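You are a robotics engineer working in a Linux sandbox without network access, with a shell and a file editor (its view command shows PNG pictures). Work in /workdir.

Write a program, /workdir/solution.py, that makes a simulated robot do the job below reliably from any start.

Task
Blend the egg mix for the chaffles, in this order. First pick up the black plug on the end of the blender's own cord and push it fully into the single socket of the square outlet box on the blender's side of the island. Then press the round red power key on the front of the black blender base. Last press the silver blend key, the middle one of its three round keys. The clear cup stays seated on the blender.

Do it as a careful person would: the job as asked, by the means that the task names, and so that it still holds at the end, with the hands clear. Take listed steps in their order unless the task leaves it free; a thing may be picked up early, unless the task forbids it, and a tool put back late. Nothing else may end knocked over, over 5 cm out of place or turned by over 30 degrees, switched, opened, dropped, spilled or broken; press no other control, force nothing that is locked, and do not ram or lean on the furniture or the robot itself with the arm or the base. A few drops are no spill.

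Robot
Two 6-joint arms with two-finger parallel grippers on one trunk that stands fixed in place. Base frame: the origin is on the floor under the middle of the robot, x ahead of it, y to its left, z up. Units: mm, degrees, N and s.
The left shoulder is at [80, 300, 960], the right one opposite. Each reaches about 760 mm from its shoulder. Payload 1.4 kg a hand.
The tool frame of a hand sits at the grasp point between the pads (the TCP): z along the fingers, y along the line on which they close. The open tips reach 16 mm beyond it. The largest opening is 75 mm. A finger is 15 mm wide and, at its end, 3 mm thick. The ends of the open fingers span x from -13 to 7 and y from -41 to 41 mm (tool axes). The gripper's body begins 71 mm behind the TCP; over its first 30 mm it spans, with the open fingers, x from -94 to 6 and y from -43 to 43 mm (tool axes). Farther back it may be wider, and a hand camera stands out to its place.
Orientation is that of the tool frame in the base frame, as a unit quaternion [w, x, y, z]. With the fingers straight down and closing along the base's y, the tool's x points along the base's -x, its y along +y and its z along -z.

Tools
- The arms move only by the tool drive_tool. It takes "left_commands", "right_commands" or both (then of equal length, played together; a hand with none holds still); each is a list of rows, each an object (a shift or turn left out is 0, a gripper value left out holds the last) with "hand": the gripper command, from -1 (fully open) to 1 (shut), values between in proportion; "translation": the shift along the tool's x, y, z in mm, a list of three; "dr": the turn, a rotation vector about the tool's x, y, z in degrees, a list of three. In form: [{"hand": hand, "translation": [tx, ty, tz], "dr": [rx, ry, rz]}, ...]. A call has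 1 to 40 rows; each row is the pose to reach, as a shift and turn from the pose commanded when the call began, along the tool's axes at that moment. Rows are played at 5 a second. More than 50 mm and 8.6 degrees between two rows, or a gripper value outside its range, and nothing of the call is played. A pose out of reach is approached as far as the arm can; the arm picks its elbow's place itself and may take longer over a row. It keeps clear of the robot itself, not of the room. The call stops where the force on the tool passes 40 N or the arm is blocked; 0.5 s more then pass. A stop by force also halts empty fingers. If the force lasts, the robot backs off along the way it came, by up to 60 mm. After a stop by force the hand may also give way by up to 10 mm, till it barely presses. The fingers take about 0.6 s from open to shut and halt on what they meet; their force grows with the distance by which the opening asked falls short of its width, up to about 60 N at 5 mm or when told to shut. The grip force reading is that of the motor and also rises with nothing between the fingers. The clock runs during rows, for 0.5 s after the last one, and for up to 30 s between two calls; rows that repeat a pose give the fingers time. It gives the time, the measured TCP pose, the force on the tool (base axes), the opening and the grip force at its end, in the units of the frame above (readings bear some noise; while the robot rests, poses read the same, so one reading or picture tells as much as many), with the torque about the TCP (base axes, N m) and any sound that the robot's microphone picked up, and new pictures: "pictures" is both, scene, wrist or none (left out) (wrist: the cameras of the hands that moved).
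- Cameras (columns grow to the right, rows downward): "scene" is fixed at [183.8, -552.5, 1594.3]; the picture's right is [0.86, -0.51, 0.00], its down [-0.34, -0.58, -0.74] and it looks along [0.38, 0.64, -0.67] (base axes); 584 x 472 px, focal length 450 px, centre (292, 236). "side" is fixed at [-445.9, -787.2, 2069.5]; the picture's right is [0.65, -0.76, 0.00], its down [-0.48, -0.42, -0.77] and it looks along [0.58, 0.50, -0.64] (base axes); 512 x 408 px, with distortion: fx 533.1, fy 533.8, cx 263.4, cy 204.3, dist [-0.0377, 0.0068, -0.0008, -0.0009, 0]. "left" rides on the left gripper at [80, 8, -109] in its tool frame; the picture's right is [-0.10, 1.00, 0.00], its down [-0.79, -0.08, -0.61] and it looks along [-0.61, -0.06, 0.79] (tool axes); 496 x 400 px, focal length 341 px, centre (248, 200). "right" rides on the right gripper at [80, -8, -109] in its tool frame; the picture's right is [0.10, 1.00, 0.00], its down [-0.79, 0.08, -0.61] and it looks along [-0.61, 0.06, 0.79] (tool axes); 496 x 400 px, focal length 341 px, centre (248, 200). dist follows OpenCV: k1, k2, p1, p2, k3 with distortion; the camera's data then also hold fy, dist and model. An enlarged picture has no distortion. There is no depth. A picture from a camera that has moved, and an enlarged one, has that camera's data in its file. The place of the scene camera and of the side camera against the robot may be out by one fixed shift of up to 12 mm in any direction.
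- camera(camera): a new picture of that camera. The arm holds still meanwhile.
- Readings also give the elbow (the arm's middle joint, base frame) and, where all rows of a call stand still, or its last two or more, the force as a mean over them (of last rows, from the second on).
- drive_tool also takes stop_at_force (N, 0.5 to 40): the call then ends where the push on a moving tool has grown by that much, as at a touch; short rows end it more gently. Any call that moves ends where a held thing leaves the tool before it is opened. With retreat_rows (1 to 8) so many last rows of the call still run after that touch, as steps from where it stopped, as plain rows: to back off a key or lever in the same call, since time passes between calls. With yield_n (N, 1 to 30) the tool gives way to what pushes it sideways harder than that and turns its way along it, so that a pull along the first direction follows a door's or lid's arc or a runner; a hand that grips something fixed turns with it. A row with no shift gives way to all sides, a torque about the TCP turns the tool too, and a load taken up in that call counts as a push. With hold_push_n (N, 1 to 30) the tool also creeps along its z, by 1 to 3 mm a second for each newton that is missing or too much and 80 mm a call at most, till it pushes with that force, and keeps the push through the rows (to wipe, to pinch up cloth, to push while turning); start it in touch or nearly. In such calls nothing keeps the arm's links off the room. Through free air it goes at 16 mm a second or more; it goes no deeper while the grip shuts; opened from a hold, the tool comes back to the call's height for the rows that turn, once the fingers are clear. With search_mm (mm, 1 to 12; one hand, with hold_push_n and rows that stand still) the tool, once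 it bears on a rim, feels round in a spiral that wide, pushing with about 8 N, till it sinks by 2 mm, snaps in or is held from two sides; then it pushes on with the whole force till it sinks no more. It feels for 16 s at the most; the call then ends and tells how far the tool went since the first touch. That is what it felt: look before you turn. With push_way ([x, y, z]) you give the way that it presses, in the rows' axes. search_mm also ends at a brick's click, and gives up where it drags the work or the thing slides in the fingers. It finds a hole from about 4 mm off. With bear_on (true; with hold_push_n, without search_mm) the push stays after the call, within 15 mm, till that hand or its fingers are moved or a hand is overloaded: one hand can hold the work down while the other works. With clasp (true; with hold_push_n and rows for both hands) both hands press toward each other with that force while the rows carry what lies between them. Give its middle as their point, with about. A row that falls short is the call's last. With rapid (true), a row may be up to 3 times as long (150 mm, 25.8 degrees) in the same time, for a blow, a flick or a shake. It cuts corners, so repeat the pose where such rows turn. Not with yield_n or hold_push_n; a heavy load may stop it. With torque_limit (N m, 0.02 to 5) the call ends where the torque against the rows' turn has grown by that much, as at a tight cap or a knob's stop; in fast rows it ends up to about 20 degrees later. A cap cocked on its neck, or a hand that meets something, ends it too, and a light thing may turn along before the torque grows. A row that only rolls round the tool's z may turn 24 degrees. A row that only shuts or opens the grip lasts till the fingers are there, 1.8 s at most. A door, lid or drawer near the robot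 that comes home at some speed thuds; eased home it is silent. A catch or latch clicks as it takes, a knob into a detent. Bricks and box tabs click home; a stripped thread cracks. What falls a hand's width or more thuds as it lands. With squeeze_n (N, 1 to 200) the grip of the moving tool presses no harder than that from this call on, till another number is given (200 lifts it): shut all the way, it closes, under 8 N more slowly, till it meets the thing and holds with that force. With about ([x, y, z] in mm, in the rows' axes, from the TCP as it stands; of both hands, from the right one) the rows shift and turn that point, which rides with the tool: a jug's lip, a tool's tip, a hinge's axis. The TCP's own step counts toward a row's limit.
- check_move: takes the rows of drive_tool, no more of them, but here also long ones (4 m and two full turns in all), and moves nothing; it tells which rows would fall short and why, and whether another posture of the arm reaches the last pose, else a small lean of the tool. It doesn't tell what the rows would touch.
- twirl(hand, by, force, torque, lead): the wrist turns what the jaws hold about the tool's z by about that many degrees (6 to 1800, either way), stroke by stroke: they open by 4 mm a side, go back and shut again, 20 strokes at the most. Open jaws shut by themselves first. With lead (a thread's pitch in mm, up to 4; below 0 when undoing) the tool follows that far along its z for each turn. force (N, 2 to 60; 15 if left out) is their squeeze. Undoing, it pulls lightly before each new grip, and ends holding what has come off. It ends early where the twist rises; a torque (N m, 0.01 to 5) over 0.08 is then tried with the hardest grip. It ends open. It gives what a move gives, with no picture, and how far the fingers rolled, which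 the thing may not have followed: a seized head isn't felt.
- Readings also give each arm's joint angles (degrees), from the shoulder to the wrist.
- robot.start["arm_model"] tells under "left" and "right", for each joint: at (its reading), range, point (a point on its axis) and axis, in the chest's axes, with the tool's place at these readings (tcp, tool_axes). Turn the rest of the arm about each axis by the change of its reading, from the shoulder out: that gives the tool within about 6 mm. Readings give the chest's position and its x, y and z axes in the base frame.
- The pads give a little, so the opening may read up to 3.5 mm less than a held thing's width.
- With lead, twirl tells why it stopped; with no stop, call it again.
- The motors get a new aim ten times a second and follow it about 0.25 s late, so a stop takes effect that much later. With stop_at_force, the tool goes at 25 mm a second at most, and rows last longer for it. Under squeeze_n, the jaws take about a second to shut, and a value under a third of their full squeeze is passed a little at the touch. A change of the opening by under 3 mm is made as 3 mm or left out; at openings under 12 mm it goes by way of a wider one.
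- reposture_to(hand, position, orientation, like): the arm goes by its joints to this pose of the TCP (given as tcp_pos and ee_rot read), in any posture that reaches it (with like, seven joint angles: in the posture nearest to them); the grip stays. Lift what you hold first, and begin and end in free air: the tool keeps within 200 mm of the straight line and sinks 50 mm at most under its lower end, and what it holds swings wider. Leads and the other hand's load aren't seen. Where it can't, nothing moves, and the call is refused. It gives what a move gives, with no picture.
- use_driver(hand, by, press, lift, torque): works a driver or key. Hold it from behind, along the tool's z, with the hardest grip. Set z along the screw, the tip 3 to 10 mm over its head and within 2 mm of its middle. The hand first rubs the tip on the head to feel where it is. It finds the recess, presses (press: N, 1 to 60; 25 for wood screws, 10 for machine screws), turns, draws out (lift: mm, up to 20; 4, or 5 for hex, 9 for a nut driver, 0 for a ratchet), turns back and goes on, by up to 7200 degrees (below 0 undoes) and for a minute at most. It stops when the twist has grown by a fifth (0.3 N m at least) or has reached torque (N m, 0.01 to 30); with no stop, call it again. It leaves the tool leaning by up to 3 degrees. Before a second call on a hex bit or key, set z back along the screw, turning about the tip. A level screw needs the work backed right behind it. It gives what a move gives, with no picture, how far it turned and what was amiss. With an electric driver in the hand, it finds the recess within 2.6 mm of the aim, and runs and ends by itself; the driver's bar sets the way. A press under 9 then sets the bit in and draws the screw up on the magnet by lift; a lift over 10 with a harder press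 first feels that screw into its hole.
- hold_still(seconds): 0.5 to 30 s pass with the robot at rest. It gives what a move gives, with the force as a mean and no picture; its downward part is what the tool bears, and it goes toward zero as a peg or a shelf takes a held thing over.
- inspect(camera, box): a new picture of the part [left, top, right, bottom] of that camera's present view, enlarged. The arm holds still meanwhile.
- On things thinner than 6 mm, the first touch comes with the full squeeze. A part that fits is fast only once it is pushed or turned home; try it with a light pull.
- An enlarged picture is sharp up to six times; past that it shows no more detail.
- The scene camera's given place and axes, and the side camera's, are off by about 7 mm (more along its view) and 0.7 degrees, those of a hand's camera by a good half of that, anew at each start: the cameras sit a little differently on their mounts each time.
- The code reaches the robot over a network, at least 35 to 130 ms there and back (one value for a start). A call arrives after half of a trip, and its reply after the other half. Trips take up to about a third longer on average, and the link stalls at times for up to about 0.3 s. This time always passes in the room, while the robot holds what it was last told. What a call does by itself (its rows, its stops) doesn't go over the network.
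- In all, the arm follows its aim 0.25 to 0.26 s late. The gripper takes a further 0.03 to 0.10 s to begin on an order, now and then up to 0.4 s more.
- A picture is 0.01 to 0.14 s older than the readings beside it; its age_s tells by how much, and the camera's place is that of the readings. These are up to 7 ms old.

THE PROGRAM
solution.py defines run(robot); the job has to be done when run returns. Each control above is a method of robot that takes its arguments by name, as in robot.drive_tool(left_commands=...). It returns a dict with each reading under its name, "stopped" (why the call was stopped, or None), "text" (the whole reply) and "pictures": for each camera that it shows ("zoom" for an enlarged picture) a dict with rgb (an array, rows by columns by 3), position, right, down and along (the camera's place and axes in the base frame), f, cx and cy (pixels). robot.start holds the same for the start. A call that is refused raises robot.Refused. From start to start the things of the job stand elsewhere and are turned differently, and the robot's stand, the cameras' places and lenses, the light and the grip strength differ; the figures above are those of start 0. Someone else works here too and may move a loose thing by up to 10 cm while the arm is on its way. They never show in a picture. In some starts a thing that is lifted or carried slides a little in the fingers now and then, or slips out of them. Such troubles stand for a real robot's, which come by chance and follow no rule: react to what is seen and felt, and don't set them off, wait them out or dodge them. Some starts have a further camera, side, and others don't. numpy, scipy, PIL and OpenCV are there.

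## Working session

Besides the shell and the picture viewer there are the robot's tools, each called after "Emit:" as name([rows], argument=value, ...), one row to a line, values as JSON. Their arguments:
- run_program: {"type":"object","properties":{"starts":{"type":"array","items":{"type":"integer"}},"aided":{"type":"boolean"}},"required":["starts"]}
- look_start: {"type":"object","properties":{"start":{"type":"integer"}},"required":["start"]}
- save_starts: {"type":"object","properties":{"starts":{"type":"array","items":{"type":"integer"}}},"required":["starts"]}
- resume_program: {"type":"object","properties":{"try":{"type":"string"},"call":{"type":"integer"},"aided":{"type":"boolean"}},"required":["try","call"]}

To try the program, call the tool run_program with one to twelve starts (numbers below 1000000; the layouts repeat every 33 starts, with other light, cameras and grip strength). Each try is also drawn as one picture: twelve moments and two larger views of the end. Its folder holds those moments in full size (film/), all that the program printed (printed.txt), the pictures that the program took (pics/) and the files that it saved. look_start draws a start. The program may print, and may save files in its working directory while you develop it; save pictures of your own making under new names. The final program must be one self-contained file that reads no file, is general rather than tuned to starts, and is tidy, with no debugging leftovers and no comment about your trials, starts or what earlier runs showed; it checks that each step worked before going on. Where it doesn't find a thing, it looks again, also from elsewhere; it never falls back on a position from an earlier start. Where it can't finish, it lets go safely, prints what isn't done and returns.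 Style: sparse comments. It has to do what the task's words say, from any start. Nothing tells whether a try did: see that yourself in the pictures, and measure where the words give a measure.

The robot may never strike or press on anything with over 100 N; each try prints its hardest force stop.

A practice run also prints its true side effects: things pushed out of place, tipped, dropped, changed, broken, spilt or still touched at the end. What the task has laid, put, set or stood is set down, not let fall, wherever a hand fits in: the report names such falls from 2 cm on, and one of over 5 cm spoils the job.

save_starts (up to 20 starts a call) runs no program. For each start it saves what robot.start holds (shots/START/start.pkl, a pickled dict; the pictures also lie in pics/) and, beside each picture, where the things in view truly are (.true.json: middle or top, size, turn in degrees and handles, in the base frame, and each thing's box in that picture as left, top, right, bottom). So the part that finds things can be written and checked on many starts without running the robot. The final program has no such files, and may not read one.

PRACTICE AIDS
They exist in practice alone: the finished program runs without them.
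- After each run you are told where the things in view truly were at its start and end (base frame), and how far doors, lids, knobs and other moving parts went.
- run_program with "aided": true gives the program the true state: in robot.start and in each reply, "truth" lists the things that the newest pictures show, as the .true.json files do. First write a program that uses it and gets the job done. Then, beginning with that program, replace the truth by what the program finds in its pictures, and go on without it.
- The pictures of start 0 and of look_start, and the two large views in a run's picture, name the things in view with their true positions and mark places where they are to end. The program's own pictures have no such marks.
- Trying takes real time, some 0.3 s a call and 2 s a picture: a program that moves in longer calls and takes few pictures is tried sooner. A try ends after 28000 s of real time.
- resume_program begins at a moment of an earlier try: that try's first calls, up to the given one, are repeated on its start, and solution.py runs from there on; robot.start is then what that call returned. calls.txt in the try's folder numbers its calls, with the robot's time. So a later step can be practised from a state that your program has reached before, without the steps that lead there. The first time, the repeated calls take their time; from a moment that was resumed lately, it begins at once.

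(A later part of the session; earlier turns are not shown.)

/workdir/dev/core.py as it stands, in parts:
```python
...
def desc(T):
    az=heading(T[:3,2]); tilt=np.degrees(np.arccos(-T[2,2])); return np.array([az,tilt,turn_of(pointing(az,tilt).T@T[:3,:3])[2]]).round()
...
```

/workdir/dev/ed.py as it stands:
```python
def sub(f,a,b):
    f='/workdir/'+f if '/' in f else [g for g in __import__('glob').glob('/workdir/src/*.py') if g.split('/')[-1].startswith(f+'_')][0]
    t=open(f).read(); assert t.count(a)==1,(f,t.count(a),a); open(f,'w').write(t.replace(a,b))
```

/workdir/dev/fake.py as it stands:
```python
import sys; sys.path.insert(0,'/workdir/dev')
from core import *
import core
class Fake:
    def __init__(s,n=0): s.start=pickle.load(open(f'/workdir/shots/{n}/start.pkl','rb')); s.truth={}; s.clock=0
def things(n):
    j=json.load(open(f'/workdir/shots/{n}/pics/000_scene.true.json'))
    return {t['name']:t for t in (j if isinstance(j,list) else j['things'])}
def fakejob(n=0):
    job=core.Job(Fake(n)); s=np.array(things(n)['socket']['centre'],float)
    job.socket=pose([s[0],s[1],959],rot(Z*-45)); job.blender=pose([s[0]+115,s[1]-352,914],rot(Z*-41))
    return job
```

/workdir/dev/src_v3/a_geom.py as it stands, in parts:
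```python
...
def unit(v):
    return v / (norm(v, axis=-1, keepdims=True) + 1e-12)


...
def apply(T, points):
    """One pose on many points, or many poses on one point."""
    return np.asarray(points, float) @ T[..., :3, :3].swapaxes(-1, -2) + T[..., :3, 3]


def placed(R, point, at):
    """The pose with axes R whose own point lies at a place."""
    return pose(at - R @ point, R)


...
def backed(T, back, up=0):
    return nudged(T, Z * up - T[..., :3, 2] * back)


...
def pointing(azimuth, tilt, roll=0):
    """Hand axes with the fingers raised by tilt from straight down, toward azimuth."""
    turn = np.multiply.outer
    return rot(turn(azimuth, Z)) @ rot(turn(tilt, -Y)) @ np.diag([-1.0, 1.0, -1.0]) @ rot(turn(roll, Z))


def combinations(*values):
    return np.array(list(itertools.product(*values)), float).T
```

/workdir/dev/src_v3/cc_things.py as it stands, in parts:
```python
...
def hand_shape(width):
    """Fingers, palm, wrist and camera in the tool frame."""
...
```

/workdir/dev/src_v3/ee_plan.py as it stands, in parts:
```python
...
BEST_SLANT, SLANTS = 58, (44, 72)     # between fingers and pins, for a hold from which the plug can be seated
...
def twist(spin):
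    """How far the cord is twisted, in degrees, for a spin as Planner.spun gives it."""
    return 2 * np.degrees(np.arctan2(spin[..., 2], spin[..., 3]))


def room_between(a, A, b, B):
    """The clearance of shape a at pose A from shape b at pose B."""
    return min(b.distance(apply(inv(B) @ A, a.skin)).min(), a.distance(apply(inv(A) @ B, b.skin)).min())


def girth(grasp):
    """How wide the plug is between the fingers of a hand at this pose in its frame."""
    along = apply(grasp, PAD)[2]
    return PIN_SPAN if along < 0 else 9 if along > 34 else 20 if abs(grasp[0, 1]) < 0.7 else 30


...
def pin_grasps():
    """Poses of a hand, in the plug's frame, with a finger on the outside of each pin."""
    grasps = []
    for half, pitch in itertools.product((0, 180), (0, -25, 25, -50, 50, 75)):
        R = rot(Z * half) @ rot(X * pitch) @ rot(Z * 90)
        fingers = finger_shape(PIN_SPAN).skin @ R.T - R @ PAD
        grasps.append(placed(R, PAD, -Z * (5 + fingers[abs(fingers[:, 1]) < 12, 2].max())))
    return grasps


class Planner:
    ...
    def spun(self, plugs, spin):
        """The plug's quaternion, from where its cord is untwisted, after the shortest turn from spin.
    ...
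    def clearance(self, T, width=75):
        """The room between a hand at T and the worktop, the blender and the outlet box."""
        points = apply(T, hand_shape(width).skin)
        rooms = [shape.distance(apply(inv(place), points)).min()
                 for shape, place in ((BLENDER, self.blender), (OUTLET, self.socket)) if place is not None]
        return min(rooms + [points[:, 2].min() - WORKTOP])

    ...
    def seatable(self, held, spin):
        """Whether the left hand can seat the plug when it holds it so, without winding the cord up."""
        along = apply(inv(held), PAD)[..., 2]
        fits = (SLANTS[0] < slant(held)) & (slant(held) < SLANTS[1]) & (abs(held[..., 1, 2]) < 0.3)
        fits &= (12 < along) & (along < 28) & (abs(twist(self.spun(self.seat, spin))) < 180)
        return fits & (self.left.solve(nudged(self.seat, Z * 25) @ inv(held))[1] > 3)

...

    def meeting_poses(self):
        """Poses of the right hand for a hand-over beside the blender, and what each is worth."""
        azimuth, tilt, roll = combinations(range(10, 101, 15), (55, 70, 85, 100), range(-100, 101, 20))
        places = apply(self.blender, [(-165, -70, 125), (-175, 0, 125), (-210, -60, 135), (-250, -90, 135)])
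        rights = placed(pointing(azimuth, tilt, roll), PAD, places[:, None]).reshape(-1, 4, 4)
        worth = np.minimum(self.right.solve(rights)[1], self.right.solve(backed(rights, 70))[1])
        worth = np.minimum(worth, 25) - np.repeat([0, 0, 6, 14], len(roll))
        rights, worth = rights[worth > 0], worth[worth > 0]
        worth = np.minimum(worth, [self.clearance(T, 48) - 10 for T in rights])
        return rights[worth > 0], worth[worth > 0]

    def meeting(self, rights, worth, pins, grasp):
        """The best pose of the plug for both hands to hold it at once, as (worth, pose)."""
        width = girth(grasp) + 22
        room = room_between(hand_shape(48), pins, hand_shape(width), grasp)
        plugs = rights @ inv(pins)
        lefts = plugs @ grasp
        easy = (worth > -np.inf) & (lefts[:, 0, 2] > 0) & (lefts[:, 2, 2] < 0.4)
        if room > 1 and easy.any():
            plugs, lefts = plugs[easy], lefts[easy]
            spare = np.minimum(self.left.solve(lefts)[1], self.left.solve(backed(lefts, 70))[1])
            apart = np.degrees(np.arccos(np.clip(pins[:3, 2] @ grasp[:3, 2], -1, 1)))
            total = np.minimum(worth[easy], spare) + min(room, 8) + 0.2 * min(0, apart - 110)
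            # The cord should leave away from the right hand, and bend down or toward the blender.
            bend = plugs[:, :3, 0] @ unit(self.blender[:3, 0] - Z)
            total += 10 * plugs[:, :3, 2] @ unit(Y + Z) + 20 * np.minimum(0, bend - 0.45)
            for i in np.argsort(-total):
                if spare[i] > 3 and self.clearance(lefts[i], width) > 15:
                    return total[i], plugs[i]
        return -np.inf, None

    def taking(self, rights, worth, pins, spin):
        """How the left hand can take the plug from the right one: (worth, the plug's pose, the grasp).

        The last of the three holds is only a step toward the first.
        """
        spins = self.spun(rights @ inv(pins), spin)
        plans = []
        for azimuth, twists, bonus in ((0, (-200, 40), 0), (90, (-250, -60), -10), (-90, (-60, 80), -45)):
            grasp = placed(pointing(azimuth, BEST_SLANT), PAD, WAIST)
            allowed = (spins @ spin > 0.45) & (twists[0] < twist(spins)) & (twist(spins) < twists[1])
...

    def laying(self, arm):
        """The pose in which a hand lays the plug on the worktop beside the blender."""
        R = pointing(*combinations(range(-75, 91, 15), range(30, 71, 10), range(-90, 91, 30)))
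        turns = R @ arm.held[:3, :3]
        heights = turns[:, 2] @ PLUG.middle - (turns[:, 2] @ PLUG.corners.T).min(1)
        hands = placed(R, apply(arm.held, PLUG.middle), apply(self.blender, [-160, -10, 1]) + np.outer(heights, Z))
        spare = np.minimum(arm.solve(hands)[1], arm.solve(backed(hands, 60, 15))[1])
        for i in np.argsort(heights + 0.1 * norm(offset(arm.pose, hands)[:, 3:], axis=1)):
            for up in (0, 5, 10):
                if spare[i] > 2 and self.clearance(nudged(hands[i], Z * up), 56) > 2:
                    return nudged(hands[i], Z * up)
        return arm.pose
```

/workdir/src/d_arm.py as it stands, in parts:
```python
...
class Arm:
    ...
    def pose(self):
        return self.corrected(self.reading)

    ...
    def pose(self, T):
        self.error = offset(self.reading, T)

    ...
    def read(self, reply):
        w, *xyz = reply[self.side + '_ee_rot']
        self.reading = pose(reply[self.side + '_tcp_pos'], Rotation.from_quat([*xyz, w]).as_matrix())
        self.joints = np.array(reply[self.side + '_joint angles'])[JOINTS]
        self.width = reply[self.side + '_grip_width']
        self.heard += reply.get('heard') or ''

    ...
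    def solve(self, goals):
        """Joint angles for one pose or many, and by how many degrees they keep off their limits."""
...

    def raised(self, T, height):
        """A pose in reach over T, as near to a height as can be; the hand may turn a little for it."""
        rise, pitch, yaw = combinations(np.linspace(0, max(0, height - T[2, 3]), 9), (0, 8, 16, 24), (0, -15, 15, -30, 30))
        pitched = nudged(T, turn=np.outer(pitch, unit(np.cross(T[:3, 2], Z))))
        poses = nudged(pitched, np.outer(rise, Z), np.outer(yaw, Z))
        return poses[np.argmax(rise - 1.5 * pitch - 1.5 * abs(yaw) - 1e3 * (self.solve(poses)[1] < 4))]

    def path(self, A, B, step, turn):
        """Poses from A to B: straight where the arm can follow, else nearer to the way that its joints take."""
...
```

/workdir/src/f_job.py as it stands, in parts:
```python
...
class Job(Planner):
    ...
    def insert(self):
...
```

```bash
cd /workdir; cat > /tmp/p2.py <<'EOF'
import sys,re; sys.path.insert(0,'/workdir/dev')
from ed import sub
t=open('/workdir/src/ee_plan.py').read()
a=t.index("    def meeting_poses(self):"); b=t.index("    def laying(self, arm):")
t=t[:a]+'''    def meeting_poses(self):
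        """Poses of the right hand for a hand-over beside the blender, and what each is worth."""
        azimuth, tilt, roll = combinations(range(10, 101, 10), range(60, 111, 10), range(-105, 106, 15))
        places = apply(self.blender, [(-175, -60, 190), (-200, -50, 140), (-205, -105, 160), (-250, -100, 150)])
        rights = placed(pointing(azimuth, tilt, roll), PAD, places[:, None]).reshape(-1, 4, 4)
        spare = self.right.spare(rights, backed(rights, 70))
        worth = 0.6 * np.minimum(spare, 25) - np.repeat([0, 0, 2, 8], len(roll))
        rights, worth = rights[spare > 6], worth[spare > 6]
        room = np.array([min(self.clearance(T, 48), self.clearance(backed(T, 100), 48)) for T in rights])
        return rights[room > 42], (worth + 0.2 * np.minimum(room, 70))[room > 42]

    def meeting(self, rights, worth, pins, grasp):
        """The best pose of the plug for both hands to hold it at once, as (worth, pose)."""
        room = room_between(hand_shape(48), pins, hand_shape(girth(grasp) + 22), grasp)
        plugs = rights @ inv(pins)
        lefts = plugs @ grasp
        easy = (worth > -np.inf) & (lefts[:, 0, 2] > 0) & (lefts[:, 2, 2] < 0.4)
        if room > 1 and easy.any():
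            plugs, lefts = plugs[easy], lefts[easy]
            spare = self.left.spare(lefts, backed(lefts, 70))
            apart = np.degrees(np.arccos(np.clip(pins[:3, 2] @ grasp[:3, 2], -1, 1)))
            total = worth[easy] + 0.6 * np.minimum(spare, 25) + min(room, 10) + 0.2 * min(0, apart - 110)
            # The cord should leave away from the right hand, and bend down or toward the blender.
            bend = plugs[:, :3, 0] @ unit(self.blender[:3, 0] - Z)
            total += 10 * plugs[:, :3, 2] @ unit(Y + Z) + 20 * np.minimum(0, bend - 0.45)
            for i in np.argsort(-total):
                if spare[i] > 6 and self.clearance(lefts[i], 48) > 38:
                    return total[i], plugs[i]
        return -np.inf, None

    def taking(self, rights, worth, pins, spin):
        """How the left hand can take the plug from the right one: (worth, the plug's pose, the grasp).

        The last of the three holds is only a step toward the first.
        """
        spins = self.spun(rights @ inv(pins), spin)
        plans = []
        for azimuth, twists, bonus in ((0, (-200, 40), 0), (90, (-250, -60), -10), (-90, (-60, 80), -45)):
            grasp = placed(pointing(azimuth, BEST_SLANT), PAD, WAIST)
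            allowed = (spins @ spin > 0.45) & (twists[0] < twist(spins)) & (twist(spins) < twists[1])
            total, plug = self.meeting(rights, np.where(allowed, worth, -np.inf), pins, grasp)
            if plug is not None and (azimuth < 0 or self.seatable(inv(grasp), self.spun(plug, spin))):
                plans.append((total + bonus, plug, grasp))
        return max(plans, key=lambda p: p[0], default=None)

    def giving(self, held):
        """Ways for the left hand to give the plug to the right one, best first: (the plug's pose, the grasp)."""
        rights, worth = self.meeting_poses()
        plans = []
        for pins in pin_grasps():
            excess = np.maximum(0, abs(twist(self.spun(rights @ inv(pins), self.spin))) - 200)
            total, plug = self.meeting(rights, worth - 0.5 * excess, pins, inv(held))
            back = self.taking(rights, worth, pins, self.spun(plug, self.spin)) if plug is not None else None
            if back is not None:
                total += back[0] - 0.04 * gap(plug, back[1])[1] + 60 * pins[2, 2] + 60 * min(self.right.sight(pins), 0.7)
                plans.append((total, plug, pins))
        return [plan[1:] for plan in sorted(plans, key=lambda p: -p[0])]

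'''+t[b:]
open('/workdir/src/ee_plan.py','w').write(t)
sub('ee',"(0, -25, 25, -50, 50, 75)","(0, 25, 50, 75)")
sub('d','''    def raised(self, T, height):''','''    def spare(self, *goals):
        """By how many degrees the joints keep off their limits at all these poses."""
        return np.min([self.solve(T)[1] for T in goals], 0)

    def sight(self, grasp):
        """1 where the camera sees the plug from its side at this pose in the plug's frame, 0 where from an end."""
        return norm(unit(apply(grasp, self.mount[:3, 3]) - PLUG.middle)[..., :2], axis=-1)

    def raised(self, T, height):''')
EOF
python /tmp/p2.py; cat > dev/t22.py <<'EOF'
from fake import *
import time
def show(job,tag,pl,pins,gr):
    L,R=pl@gr,pl@pins
    print(f'    {tag} L',desc(L),'R',desc(R),'cord',pl[:3,2],'bend %.1f'%(pl[:3,0]@unit(job.blender[:3,0]-Z)),apply(inv(job.blender),apply(R,PAD)).round(),'sp %d %d cl %d %d'%(job.left.spare(L,backed(L,70)),job.right.spare(R,backed(R,70)),job.clearance(L,48),job.clearance(R,48)),'tw %d'%twist(job.spin),'pitch %d'%np.degrees(np.arccos(pins[2,2])),'g',girth(gr))
def chain(job,held):
    for k in range(3):
        if job.seatable(held,job.spin): return
        P=job.giving(held)
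        if not P: print('    NO PLAN'); return
        pl,pins=P[0]; job.spin=job.spun(pl,job.spin); show(job,f'give{len(P)}',pl,pins,inv(held))
        _,pl,gr=job.taking(*job.meeting_poses(),pins,job.spin); job.spin=job.spun(pl,job.spin); held=inv(gr); show(job,'take ',pl,pins,gr)
    print('    ENDLESS')
if __name__=='__main__':
  job=fakejob(0)
  q=lambda t:Rotation.from_rotvec(Z*t,degrees=True).as_quat()
  for sx,sy in ((560,250),(655,380),(560,380),(655,250))[:int(sys.argv[1])]:
    job.socket=pose([sx,sy,959],rot(Z*-45)); job.blender=pose([sx+115,sy-352,914],rot(Z*-41))
    for name,g,tw in (('wide-left',placed(pointing(-90,60),PAD,WAIST),20),('cord toward',placed(pointing(170,44),PAD,Z*59),130)):
        print(sx,sy,name); job.spin=q(tw); t0=time.time(); chain(job,inv(g)); print('    %.1fs'%(time.time()-t0))
EOF
cd dev; python t22.py 4
```

```text
calib left 0.94 [-1.6  1.4 -2.6  0.   0.1 -0. ]
calib right 0.96 [-0.4  0.6 -3.6  0.   0.1 -0. ]
560 250 wide-left
    give5 L [-65.  90. -90.] R [30. 90. 90.] cord [ 0.6  0.8 -0. ] bend 0.7 [-175.  -60.  190.] sp 27 28 cl 87 80 tw 6 pitch 24 g 30
    take  L [ -82.   64. -134.] R [40. 90. 45.] cord [ 0.5  0.8 -0.3] bend 1.0 [-205. -105.  160.] sp 24 27 cl 79 71 tw -32 pitch 24 g 20
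    2.3s
560 250 cord toward
    give2 L [ -82.   67. -117.] R [60. 90. 45.] cord [ 0.5  0.9 -0. ] bend -1.0 [-205. -105.  160.] sp 21 28 cl 58 71 tw 146 pitch 0 g 9
    take  L [-63.  77. -98.] R [ 60.  90. -75.] cord [ 0.5  0.9 -0. ] bend 0.5 [-205. -105.  160.] sp 30 25 cl 84 103 tw 26 pitch 0 g 30
    give5 L [-67.  90. -90.] R [30. 90. 90.] cord [ 0.6  0.8 -0. ] bend 0.7 [-175.  -60.  190.] sp 25 28 cl 87 80 tw 6 pitch 24 g 30
    take  L [ -82.   64. -134.] R [40. 90. 45.] cord [ 0.5  0.8 -0.3] bend 1.0 [-205. -105.  160.] sp 24 27 cl 79 71 tw -32 pitch 24 g 20
    4.3s
655 380 wide-left
    give5 L [-50.  90. -90.] R [70. 90. 90.] cord [ 0.3  0.9 -0. ] bend 0.7 [-205. -105.  160.] sp 27 28 cl 102 50 tw 21 pitch 0 g 30
    take  L [ -70.   59. -147.] R [ 80.  70. -30.] cord [ 0.2  0.9 -0.3] bend 0.1 [-205. -105.  160.] sp 21 31 cl 92 82 tw -88 pitch 0 g 30
    2.6s
655 380 cord toward
    give2 L [-56.  97. -83.] R [80. 90. -0.] cord [ 0.2  1.  -0. ] bend -0.6 [-205. -105.  160.] sp 11 21 cl 57 55 tw 121 pitch 0 g 9
    take  L [-53.  77. -98.] R [ 70.  90. -75.] cord [ 0.3  0.9 -0. ] bend 0.5 [-205. -105.  160.] sp 28 38 cl 100 82 tw 36 pitch 0 g 30
    give5 L [-52.  90. -90.] R [70. 90. 90.] cord [ 0.3  0.9 -0. ] bend 0.7 [-205. -105.  160.] sp 27 28 cl 98 50 tw 21 pitch 0 g 30
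    take  L [ -70.   59. -147.] R [ 80.  70. -30.] cord [ 0.2  0.9 -0.3] bend 0.1 [-205. -105.  160.] sp 21 31 cl 92 82 tw -88 pitch 0 g 30
    4.7s
560 380 wide-left
    give5 L [-45.  90. -90.] R [50. 90. 90.] cord [ 0.3  1.  -0. ] bend 0.7 [-205. -105.  160.] sp 26 28 cl 108 90 tw 26 pitch 24 g 30
    take  L [ -57.   72. -117.] R [ 60. 100.  30.] cord [ 0.3  0.9 -0.2] bend 0.9 [-175.  -60.  190.] sp 24 27 cl 78 48 tw -36 pitch 24 g 20
    2.5s
560 380 cord toward
    give2 L [-46.  87. -94.] R [90. 90. 15.] cord [ 0.  1. -0.] bend -0.7 [-205. -105.  160.] sp 24 12 cl 88 53 tw 146 pitch 0 g 9
    take  L [-53.  77. -98.] R [ 70.  90. -75.] cord [ 0.3  0.9 -0. ] bend 0.5 [-205. -105.  160.] sp 27 36 cl 100 82 tw 36 pitch 0 g 30
    give5 L [-47.  90. -90.] R [50. 90. 90.] cord [ 0.3  1.  -0. ] bend 0.7 [-205. -105.  160.] sp 27 28 cl 107 90 tw 26 pitch 24 g 30
    take  L [ -57.   72. -117.] R [ 60. 100.  30.] cord [ 0.3  0.9 -0.2] bend 0.9 [-175.  -60.  190.] sp 24 27 cl 78 48 tw -36 pitch 24 g 20
    4.6s
655 250 wide-left
    give5 L [-65.  90. -90.] R [30. 90. 90.] cord [ 0.6  0.8 -0. ] bend 0.7 [-175.  -60.  190.] sp 26 28 cl 87 80 tw 6 pitch 24 g 30
    take  L [ -67.   72. -117.] R [ 50. 100.  30.] cord [ 0.5  0.9 -0.2] bend 1.0 [-175.  -60.  190.] sp 23 26 cl 71 63 tw -46 pitch 24 g 20
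    2.2s
655 250 cord toward
    give2 L [-66.  97. -83.] R [70. 90. -0.] cord [ 0.3  0.9 -0. ] bend -0.7 [-205. -105.  160.] sp 21 17 cl 52 55 tw 111 pitch 0 g 9
    take  L [-63.  77. -98.] R [ 60.  90. -75.] cord [ 0.5  0.9 -0. ] bend 0.5 [-205. -105.  160.] sp 32 34 cl 84 103 tw 26 pitch 0 g 30
    give5 L [-67.  90. -90.] R [30. 90. 90.] cord [ 0.6  0.8 -0. ] bend 0.7 [-175.  -60.  190.] sp 24 28 cl 87 80 tw 6 pitch 24 g 30
    take  L [ -67.   72. -117.] R [ 50. 100.  30.] cord [ 0.5  0.9 -0.2] bend 1.0 [-175.  -60.  190.] sp 23 26 cl 71 63 tw -46 pitch 24 g 20
    4.3s
```

```bash
cd /workdir; for s in 0 2 13 15 18 20; do echo "== $s"; grep -E "see|give|take|shut|grasp|held" runs/026_start$s/dbg.txt | awk '/ see /{printf "%s%s/%s ", substr($4,1,1),$5,$6; next} /grasp/{if(!g)printf "\nPICK "; g=1; next} /give/{printf "\nGIVE "; g=0; next} /take/{printf "\nTAKE "; next} /shut/{printf "| "} /held/{printf "h "}'; echo; done
```

```text
== 0

PICK l0.70/0.58 l0.79/0.73 l0.69/0.69 l0.81/0.81 l0.78/0.75 l0.75/0.74 | l0.77/0.77 h 
GIVE l0.91/0.89 h r0.91/0.67 r0.92/0.63 r0.91/0.61 r0.94/0.61 | r0.92/0.61 h 
TAKE r0.85/0.68 h l0.91/0.78 l0.95/0.86 l0.96/0.90 l0.95/0.88 | l0.90/0.77 h 
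GIVE l0.93/0.77 h r0.50/0.50 r0.46/0.46 
GIVE l0.92/0.79 h r0.61/0.41 r0.60/0.19 r0.70/0.50 r0.85/0.54 r0.87/0.63 r0.85/0.60 
GIVE 
GIVE l0.93/0.91 h r0.87/0.60 r0.88/0.64 r0.90/0.65 r0.88/0.62 | r0.90/0.66 h 
TAKE r0.92/0.76 h l0.88/0.86 l0.85/0.83 l0.90/0.78 l0.89/0.78 | l0.82/0.70 h 
== 2

PICK l0.88/0.88 l0.90/0.90 l0.91/0.91 l0.88/0.88 | l0.90/0.88 h 
GIVE l0.88/0.88 h r0.84/0.57 r0.86/0.67 r0.87/0.64 r0.89/0.73 r0.87/0.69 r0.85/0.70 | r0.89/0.74 h 
TAKE r0.90/0.72 h l0.56/0.43 l0.32/0.29 l0.88/0.87 l0.87/0.87 l0.86/0.86 l0.80/0.77 | l0.87/0.81 h 
== 13

PICK l0.44/0.38 l0.55/0.49 l0.59/0.59 l0.59/0.59 l0.65/0.63 l0.63/0.57 l0.76/0.64 | l0.72/0.63 l0.69/0.64 l0.68/0.68 l0.68/0.68 l0.75/0.75 l0.86/0.86 
GIVE 
PICK l0.70/0.59 l0.72/0.68 l0.83/0.79 l0.80/0.77 | l0.89/0.72 h 
GIVE l0.94/0.84 h r0.96/0.73 r0.94/0.77 r0.96/0.74 r0.80/0.43 | r0.88/0.51 h 
TAKE r0.95/0.79 h l0.93/0.93 l0.92/0.92 l0.89/0.89 l0.87/0.86 l0.87/0.87 | l0.91/0.87 h 
GIVE l0.90/0.87 h r0.87/0.59 r0.88/0.61 r0.88/0.65 r0.89/0.70 | r0.88/0.71 h 
TAKE r0.94/0.70 h l0.90/0.90 l0.93/0.93 l0.93/0.93 l0.89/0.85 l0.89/0.88 | l0.85/0.82 h 
== 15

PICK l0.81/0.78 l0.90/0.90 l0.89/0.89 l0.86/0.86 | l0.86/0.85 h 
GIVE l0.93/0.89 h r0.35/0.35 r0.91/0.60 r0.91/0.60 r0.91/0.60 r0.93/0.65 r0.95/0.68 | r0.93/0.69 h 
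TAKE r0.90/0.68 h l0.95/0.95 l0.95/0.91 l0.95/0.91 l0.93/0.88 | l0.90/0.79 h 
== 18

PICK l0.85/0.74 l0.85/0.78 l0.87/0.77 l0.87/0.75 | l0.78/0.53 h 
GIVE l0.78/0.60 h r0.54/0.43 r0.51/0.34 r0.48/0.24 
GIVE l0.84/0.68 h r0.53/0.47 r0.37/0.27 r0.55/0.32 r0.57/0.28 r0.57/0.33 r0.72/0.23 r0.49/0.26 r0.65/0.44 
GIVE 
GIVE l0.86/0.62 h r0.46/0.04 r0.50/0.43 
GIVE l0.85/0.62 h r0.45/0.13 r0.82/0.36 r0.88/0.48 r0.88/0.55 r0.89/0.65 | r0.91/0.50 h 
TAKE r0.93/0.76 h l0.88/0.65 l0.60/0.38 l0.54/0.25 l0.56/0.18 l0.58/0.33 l0.58/0.37 | 
TAKE r0.91/0.80 h l0.84/0.74 l0.61/0.48 l0.81/0.72 l0.83/0.75 l0.71/0.54 l0.84/0.72 
GIVE 
TAKE r0.89/0.66 h l0.92/0.82 l0.93/0.84 l0.93/0.81 l0.93/0.79 l0.95/0.80 l0.94/0.80 | l0.51/0.34 l0.82/0.62 h 
== 20

PICK l0.63/0.62 l0.77/0.72 l0.74/0.74 l0.73/0.73 | l0.82/0.81 h 
GIVE l0.92/0.79 h r0.89/0.65 r0.92/0.63 r0.93/0.66 r0.89/0.67 | r0.93/0.68 h 
TAKE r0.81/0.63 h l0.89/0.81 l0.93/0.88 l0.94/0.89 l0.93/0.88 l0.92/0.86 | l0.89/0.76 h 
GIVE l0.89/0.77 h r0.90/0.64 r0.86/0.66 r0.85/0.64 r0.86/0.60 | r0.91/0.65 h 
TAKE r0.88/0.67 h l0.79/0.66 l0.81/0.77 l0.75/0.72 l0.90/0.83 | l0.90/0.78 h 
```

```bash
cd /workdir; grep -E "see|give|take" runs/026_start0/dbg.txt | sed -n 20,40p | cut -c1-250; grep -E "see|give|take" runs/026_start2/dbg.txt | sed -n 14,20p | cut -c1-250;  grep -E "see|give|take" runs/026_start18/dbg.txt | sed -n 6,16p | cut -c1-250
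```

```text
82s #19 see left 0.95 0.88 off [-1.6  0.9  1.  -4.  -4.  -2.1] at [ 552.8  -43.6 1021.6] yaw 174 tilt 97 | true [ 550.  -41. 1018.] -13.0 95 ERR [ 2.8 -2.6  3.6] RAW [ 3.6 -1.9  3.6] [ -64.   81. -104.]
93s #20 see left 0.90 0.77 off [-2.7 -5.7  0.9 -0.2 -0.3 -0.5] at [ 550.3  -47.7 1022. ] yaw 173 tilt 97 | true [ 547.  -45. 1018.] -14.0 95 ERR [ 3.3 -2.7  4. ] RAW [ 4.2 -2.   4. ] [ -65.   81. -104.]
  give L [ -68.   84. -100.] R [ 55.  85. 100.] cord [ 0.6  0.8 -0.1] hook [-0.2  0.  -1. ] pad -12.0 8
96s #21 see left 0.93 0.77 off [-0.5 -0.1  0.4  0.1  0.1 -0.7] at [ 548.7  -32.8 1032.6] yaw 169 tilt 95 | true [ 544.  -33. 1029.] -20.0 93 ERR [4.7 0.2 3.6] RAW [5.6 0.8 3.6] [ -68.   84. -100.]
102s #22 see right 0.50 0.50 off [-22.9 -12.9   7.3   3.1   0.7  -0.8] at [ 495.3  -64.5 1026. ] yaw 169 tilt 96 | true [ 544.  -33. 1029.] -20.0 93 ERR [-48.7 -31.5  -3. ] RAW [-45.9 -39.9  -6.7] [53. 82. 98.]
102s #23 see right 0.46 0.46 off [-15.5  -8.2   1.5  -2.4   4.1  -1.9] at [ 477.   -74.1 1025.1] yaw -172 tilt 107 | true [ 544.  -33. 1029.] -20.0 93 ERR [-67.  -41.1  -3.9] RAW [-64.4 -49.   -7.2] [53. 82. 98.]
  give L [ -68.   84. -100.] R [ 55.  85. 100.] cord [ 0.6  0.8 -0.1] hook [-0.2  0.  -1. ] pad -12.0 8
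116s #24 see left 0.92 0.79 off [ 0.1 -0.2  0.3 -0.4 -0.3 -0.2] at [ 550.2  -32.  1032.5] yaw 172 tilt 95 | true [ 546.  -32. 1028.] -17.0 94 ERR [ 4.2 -0.   4.5] RAW [5.1 0.6 4.6] [ -68.   84. -100.]
122s #25 see right 0.61 0.41 off [18.3  9.9  0.   1.1 -1.3 -0.8] at [ 560.3  -32.2 1036.5] yaw 136 tilt 89 | true [ 546.  -31. 1028.] -17.0 94 ERR [14.3 -1.2  8.5] RAW [ 18.  -10.6   3.3] [54. 81. 97.]
125s #26 see right 0.60 0.19 off [  9.9   4.2   5.2   2.7 -10.7  -1.5] at [ 554.3  -28.  1046.3] yaw 55 tilt 76 | true [ 546.  -31. 1028.] -17.0 94 ERR [ 8.3  3.  18.3] RAW [11.3 -4.8 14. ] [50. 88. 94.]
128s #27 see right 0.70 0.50 off [ 7.5  6.9  1.4  4.2 -6.1 -6.3] at [ 552.3  -17.4 1048.4] yaw 43 tilt 67 | true [ 546.  -31. 1028.] -17.0 94 ERR [ 6.3 13.6 20.4] RAW [ 9.2  5.6 16.6] [ 46. 101.  89.]
131s #28 see right 0.85 0.54 off [-8.7 -5.1 -1.4 -6.4 13.2  4.1] at [ 532.5  -19.  1046.9] yaw 116 tilt 87 | true [ 546.  -31. 1028.] -17.0 94 ERR [-13.5  12.   18.9] RAW [-11.9   5.2  16.2] [ 42. 107.  88.]
135s #29 see right 0.87 0.63 off [ 0.7  0.5 -0.  -0.5 -0.9 -0.2] at [ 537.5  -18.6 1045.5] yaw 130 tilt 88 | true [ 546.  -31. 1028.] -17.0 94 ERR [-8.5 12.4 17.5] RAW [-6.5  3.8 15.3] [49. 91. 94.]
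138s #30 see right 0.85 0.60 off [ 0.2  0.  -0.1 -0.1  0.5  0.4] at [ 538.3  -18.  1043.8] yaw 129 tilt 88 | true [ 546.  -31. 1028.] -17.0 94 ERR [-7.7 13.  15.8] RAW [-5.6  4.6 13.8] [50. 89. 93.]
MISSED the plug gives way before the fingers
  give L [-43.  80. -97.] R [ 55.  85. 100.] cord [ 0.2  1.  -0. ] hook [-0.2  0.  -1. ] pad -14.01 8
152s #31 see left 0.93 0.91 off [-0.1 -0.5  0.3 -0.4  0.  -1.1] at [ 539.6  -26.1 1035.5] yaw 171 tilt 91 | true [ 536.  -24. 1031.] -20.0 89 ERR [ 3.6 -2.1  4.5] RAW [ 4.1 -1.1  4.6] [-42.  80. -97.]
158s #32 see right 0.87 0.60 off [ 2.   1.6 -0.2 -0.4  1.1  1. ] at [ 527.4   -9.8 1048. ] yaw 140 tilt 86 | true [ 536.  -25. 1032.] -20.0 89 ERR [-8.6 15.2 16. ] RAW [-4.6  7.5  8.6] [53. 81. 98.]
160s #33 see right 0.88 0.64 off [ 0.7  0.7 -0.1 -0.2  2.8 -0.1] at [ 526.5  -10.1 1049.7] yaw 137 tilt 85 | true [ 536.  -25. 1032.] -20.0 89 ERR [-9.5 14.9 17.7] RAW [-6.4  6.7 12.8] [50. 88. 96.]
162s #34 see right 0.90 0.65 off [ 0.4  0.3 -0.1  0.1  2.7 -0.1] at [ 526.7  -10.  1049.2] yaw 137 tilt 85 | true [ 536.  -25. 1032.] -20.0 89 ERR [-9.3 15.  17.2] RAW [-6.9  7.  13.6] [50. 88. 97.]
164s #35 see right 0.88 0.62 off [ 0.2  0.4  0.  -0.3  3.1 -1.3] at [ 526.5   -9.9 1048.2] yaw 137 tilt 85 | true [ 535.  -25. 1032.] -20.0 89 ERR [-8.5 15.1 16.2] RAW [-6.5  7.7 13.2] [50. 88. 97.]
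85s #14 see right 0.89 0.74 off [-1.7 -0.6  1.7  0.6 -0.4  0.1] at [ 559.8   60.2 1028.7] yaw 170 tilt 94 | true [ 571.   55. 1018.] -9.0 96 ERR [-11.2   5.2  10.7] RAW [-8.3 -1.4  9.9] [ 63.  85. 106.]
  take L [ -76.   60. -118.] R [55. 85. 40.] cord [ 0.6  0.8 -0.1] hook [ 0.6 -0.5 -0.6] [-167.  -61.  123.] 20
89s #15 see right 0.90 0.72 off [ 2.1  1.9  2.  -0.6  0.4 -0. ] at [ 547.9   41.3 1040.7] yaw -39 tilt 95 | true [ 553.   38. 1033.] 140.0 95 ERR [-5.1  3.3  7.7] RAW [-4.8 -2.1 12.6] [55. 87. 40.]
91s #16 see left 0.56 0.43 off [-0.8 -2.2 -1.9 -0.3  1.1 -8. ] at [ 563.9   15.6 1022.5] yaw -49 tilt 93 | true [ 553.   38. 1034.] 140.0 95 ERR [ 10.9 -22.4 -11.5] RAW [ 27.   -1.4 -15.2] [ -72.   59. -115.]
97s #17 see left 0.32 0.29 off [ 0.1  0.  -2.1 -4.  -9.8  1.4] at [ 566.9   16.1 1015.6] yaw -55 tilt 101 | true [ 542.   33. 1001.] 134.0 102 ERR [ 24.9 -16.9  14.6] RAW [39.8 -1.5 10.5] [ -86.   61. -123.]
97s #18 see left 0.88 0.87 off [-3.1  2.4  2.5 -5.6  2.  -8.8] at [ 529.6   15.7 1018.1] yaw -49 tilt 102 | true [ 542.   33. 1001.] 134.0 102 ERR [-12.4 -17.3  17.1] RAW [ 2.4 -4.1 12. ] [ -86.   61. -122.]
102s #19 see left 0.87 0.87 off [-1.  -1.2 -0.5 -1.4 -1.3 -4.9] at [ 521.    11.4 1009.5] yaw -48 tilt 101 | true [541.  32. 998.] 134.0 102 ERR [-20.  -20.6  11.5] RAW [-7.2 -4.7  7.6] [ -79.   64. -120.]
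  give L [-69.  91.  87.] R [55. 85.  0.] cord [ 0.6  0.8 -0.1] hook [ 0.8 -0.6 -0. ] pad -12.0 6
49s #9 see left 0.78 0.60 off [  6.3 -13.7  -0.8   1.3  -0.3  22.8] at [ 590.5  -13.  1039.4] yaw -12 tilt 93 | true [ 581.   -7. 1048.] 148.0 94 ERR [ 9.5 -6.  -8.6] RAW [12.5 -7.6 -8.6] [-67.  91.  87.]
54s #10 see right 0.54 0.43 off [-2.8 15.3  4.7 -5.2 -2.3 13.5] at [ 595.7   49.  1076.7] yaw 0 tilt 81 | true [ 581.   -6. 1047.] 148.0 94 ERR [14.7 55.  29.7] RAW [13.2 62.6 16.2] [79. 86.  0.]
59s #11 see right 0.51 0.34 off [-0.5  0.6 -0.1  7.2  6.4 -6.8] at [ 595.1   70.  1107.3] yaw -15 tilt 66 | true [ 593.   12. 1049.] 151.0 94 ERR [ 2.1 58.  58.3] RAW [ 2.2 67.4 48. ] [ 92.  97. -10.]
59s #12 see right 0.48 0.24 off [-0.1  1.2 -3.2  8.1  8.2  3.4] at [ 593.8   12.  1073.8] yaw -0 tilt 60 | true [ 593.   12. 1049.] 151.0 94 ERR [ 0.8  0.  24.8] RAW [ 1.3  8.3 16.6] [ 92.  97. -10.]
  give L [-77.  93.  86.] R [70. 85. -0.] cord [ 0.3  0.9 -0.1] hook [ 0.9 -0.3 -0. ] pad -12.0 7
73s #13 see left 0.84 0.68 off [-1.   0.8  0.4 -1.3 -0.7  0.2] at [ 582.7    4.4 1034.5] yaw -20 tilt 96 | true [ 575.   12. 1042.] 141.0 95 ERR [ 7.7 -7.6 -7.5] RAW [10.5 -9.6 -7.5] [-74.  92.  85.]
78s #14 see right 0.53 0.47 off [ 3.9 12.6  5.5 -0.4 -5.5  6.3] at [ 597.7    3.4 1056.5] yaw -25 tilt 89 | true [ 575.   12. 1042.] 141.0 95 ERR [22.7 -8.6 14.5] RAW [22.8 -1.5  1.8] [73. 82.  2.]
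80s #15 see right 0.37 0.27 off [  5.6  18.1   1.3  -0.9  -0.8 -14.2] at [ 603.8   13.  1051.9] yaw -50 tilt 87 | true [ 575.   12. 1042.] 141.0 95 ERR [28.8  1.   9.9] RAW [30.7  7.5 -1. ] [66. 89. -7.]
80s #16 see right 0.55 0.32 off [ 2.1  5.2  1.4  2.3  3.8 -0.7] at [ 603.7   54.1 1055.1] yaw -24 tilt 99 | true [ 575.   12. 1041.] 141.0 95 ERR [28.7 42.1 14.1] RAW [29.9 48.6  2.4] [66. 89. -7.]
86s #17 see right 0.57 0.28 off [-5.1 -7.7  3.1 -4.8 -8.6  0.5] at [ 605.9   41.6 1054.2] yaw -38 tilt 91 | true [ 586.   25. 1042.] 144.0 96 ERR [19.9 16.6 12.2] RAW [18.4 23.   2.5] [69. 79. 17.]
```

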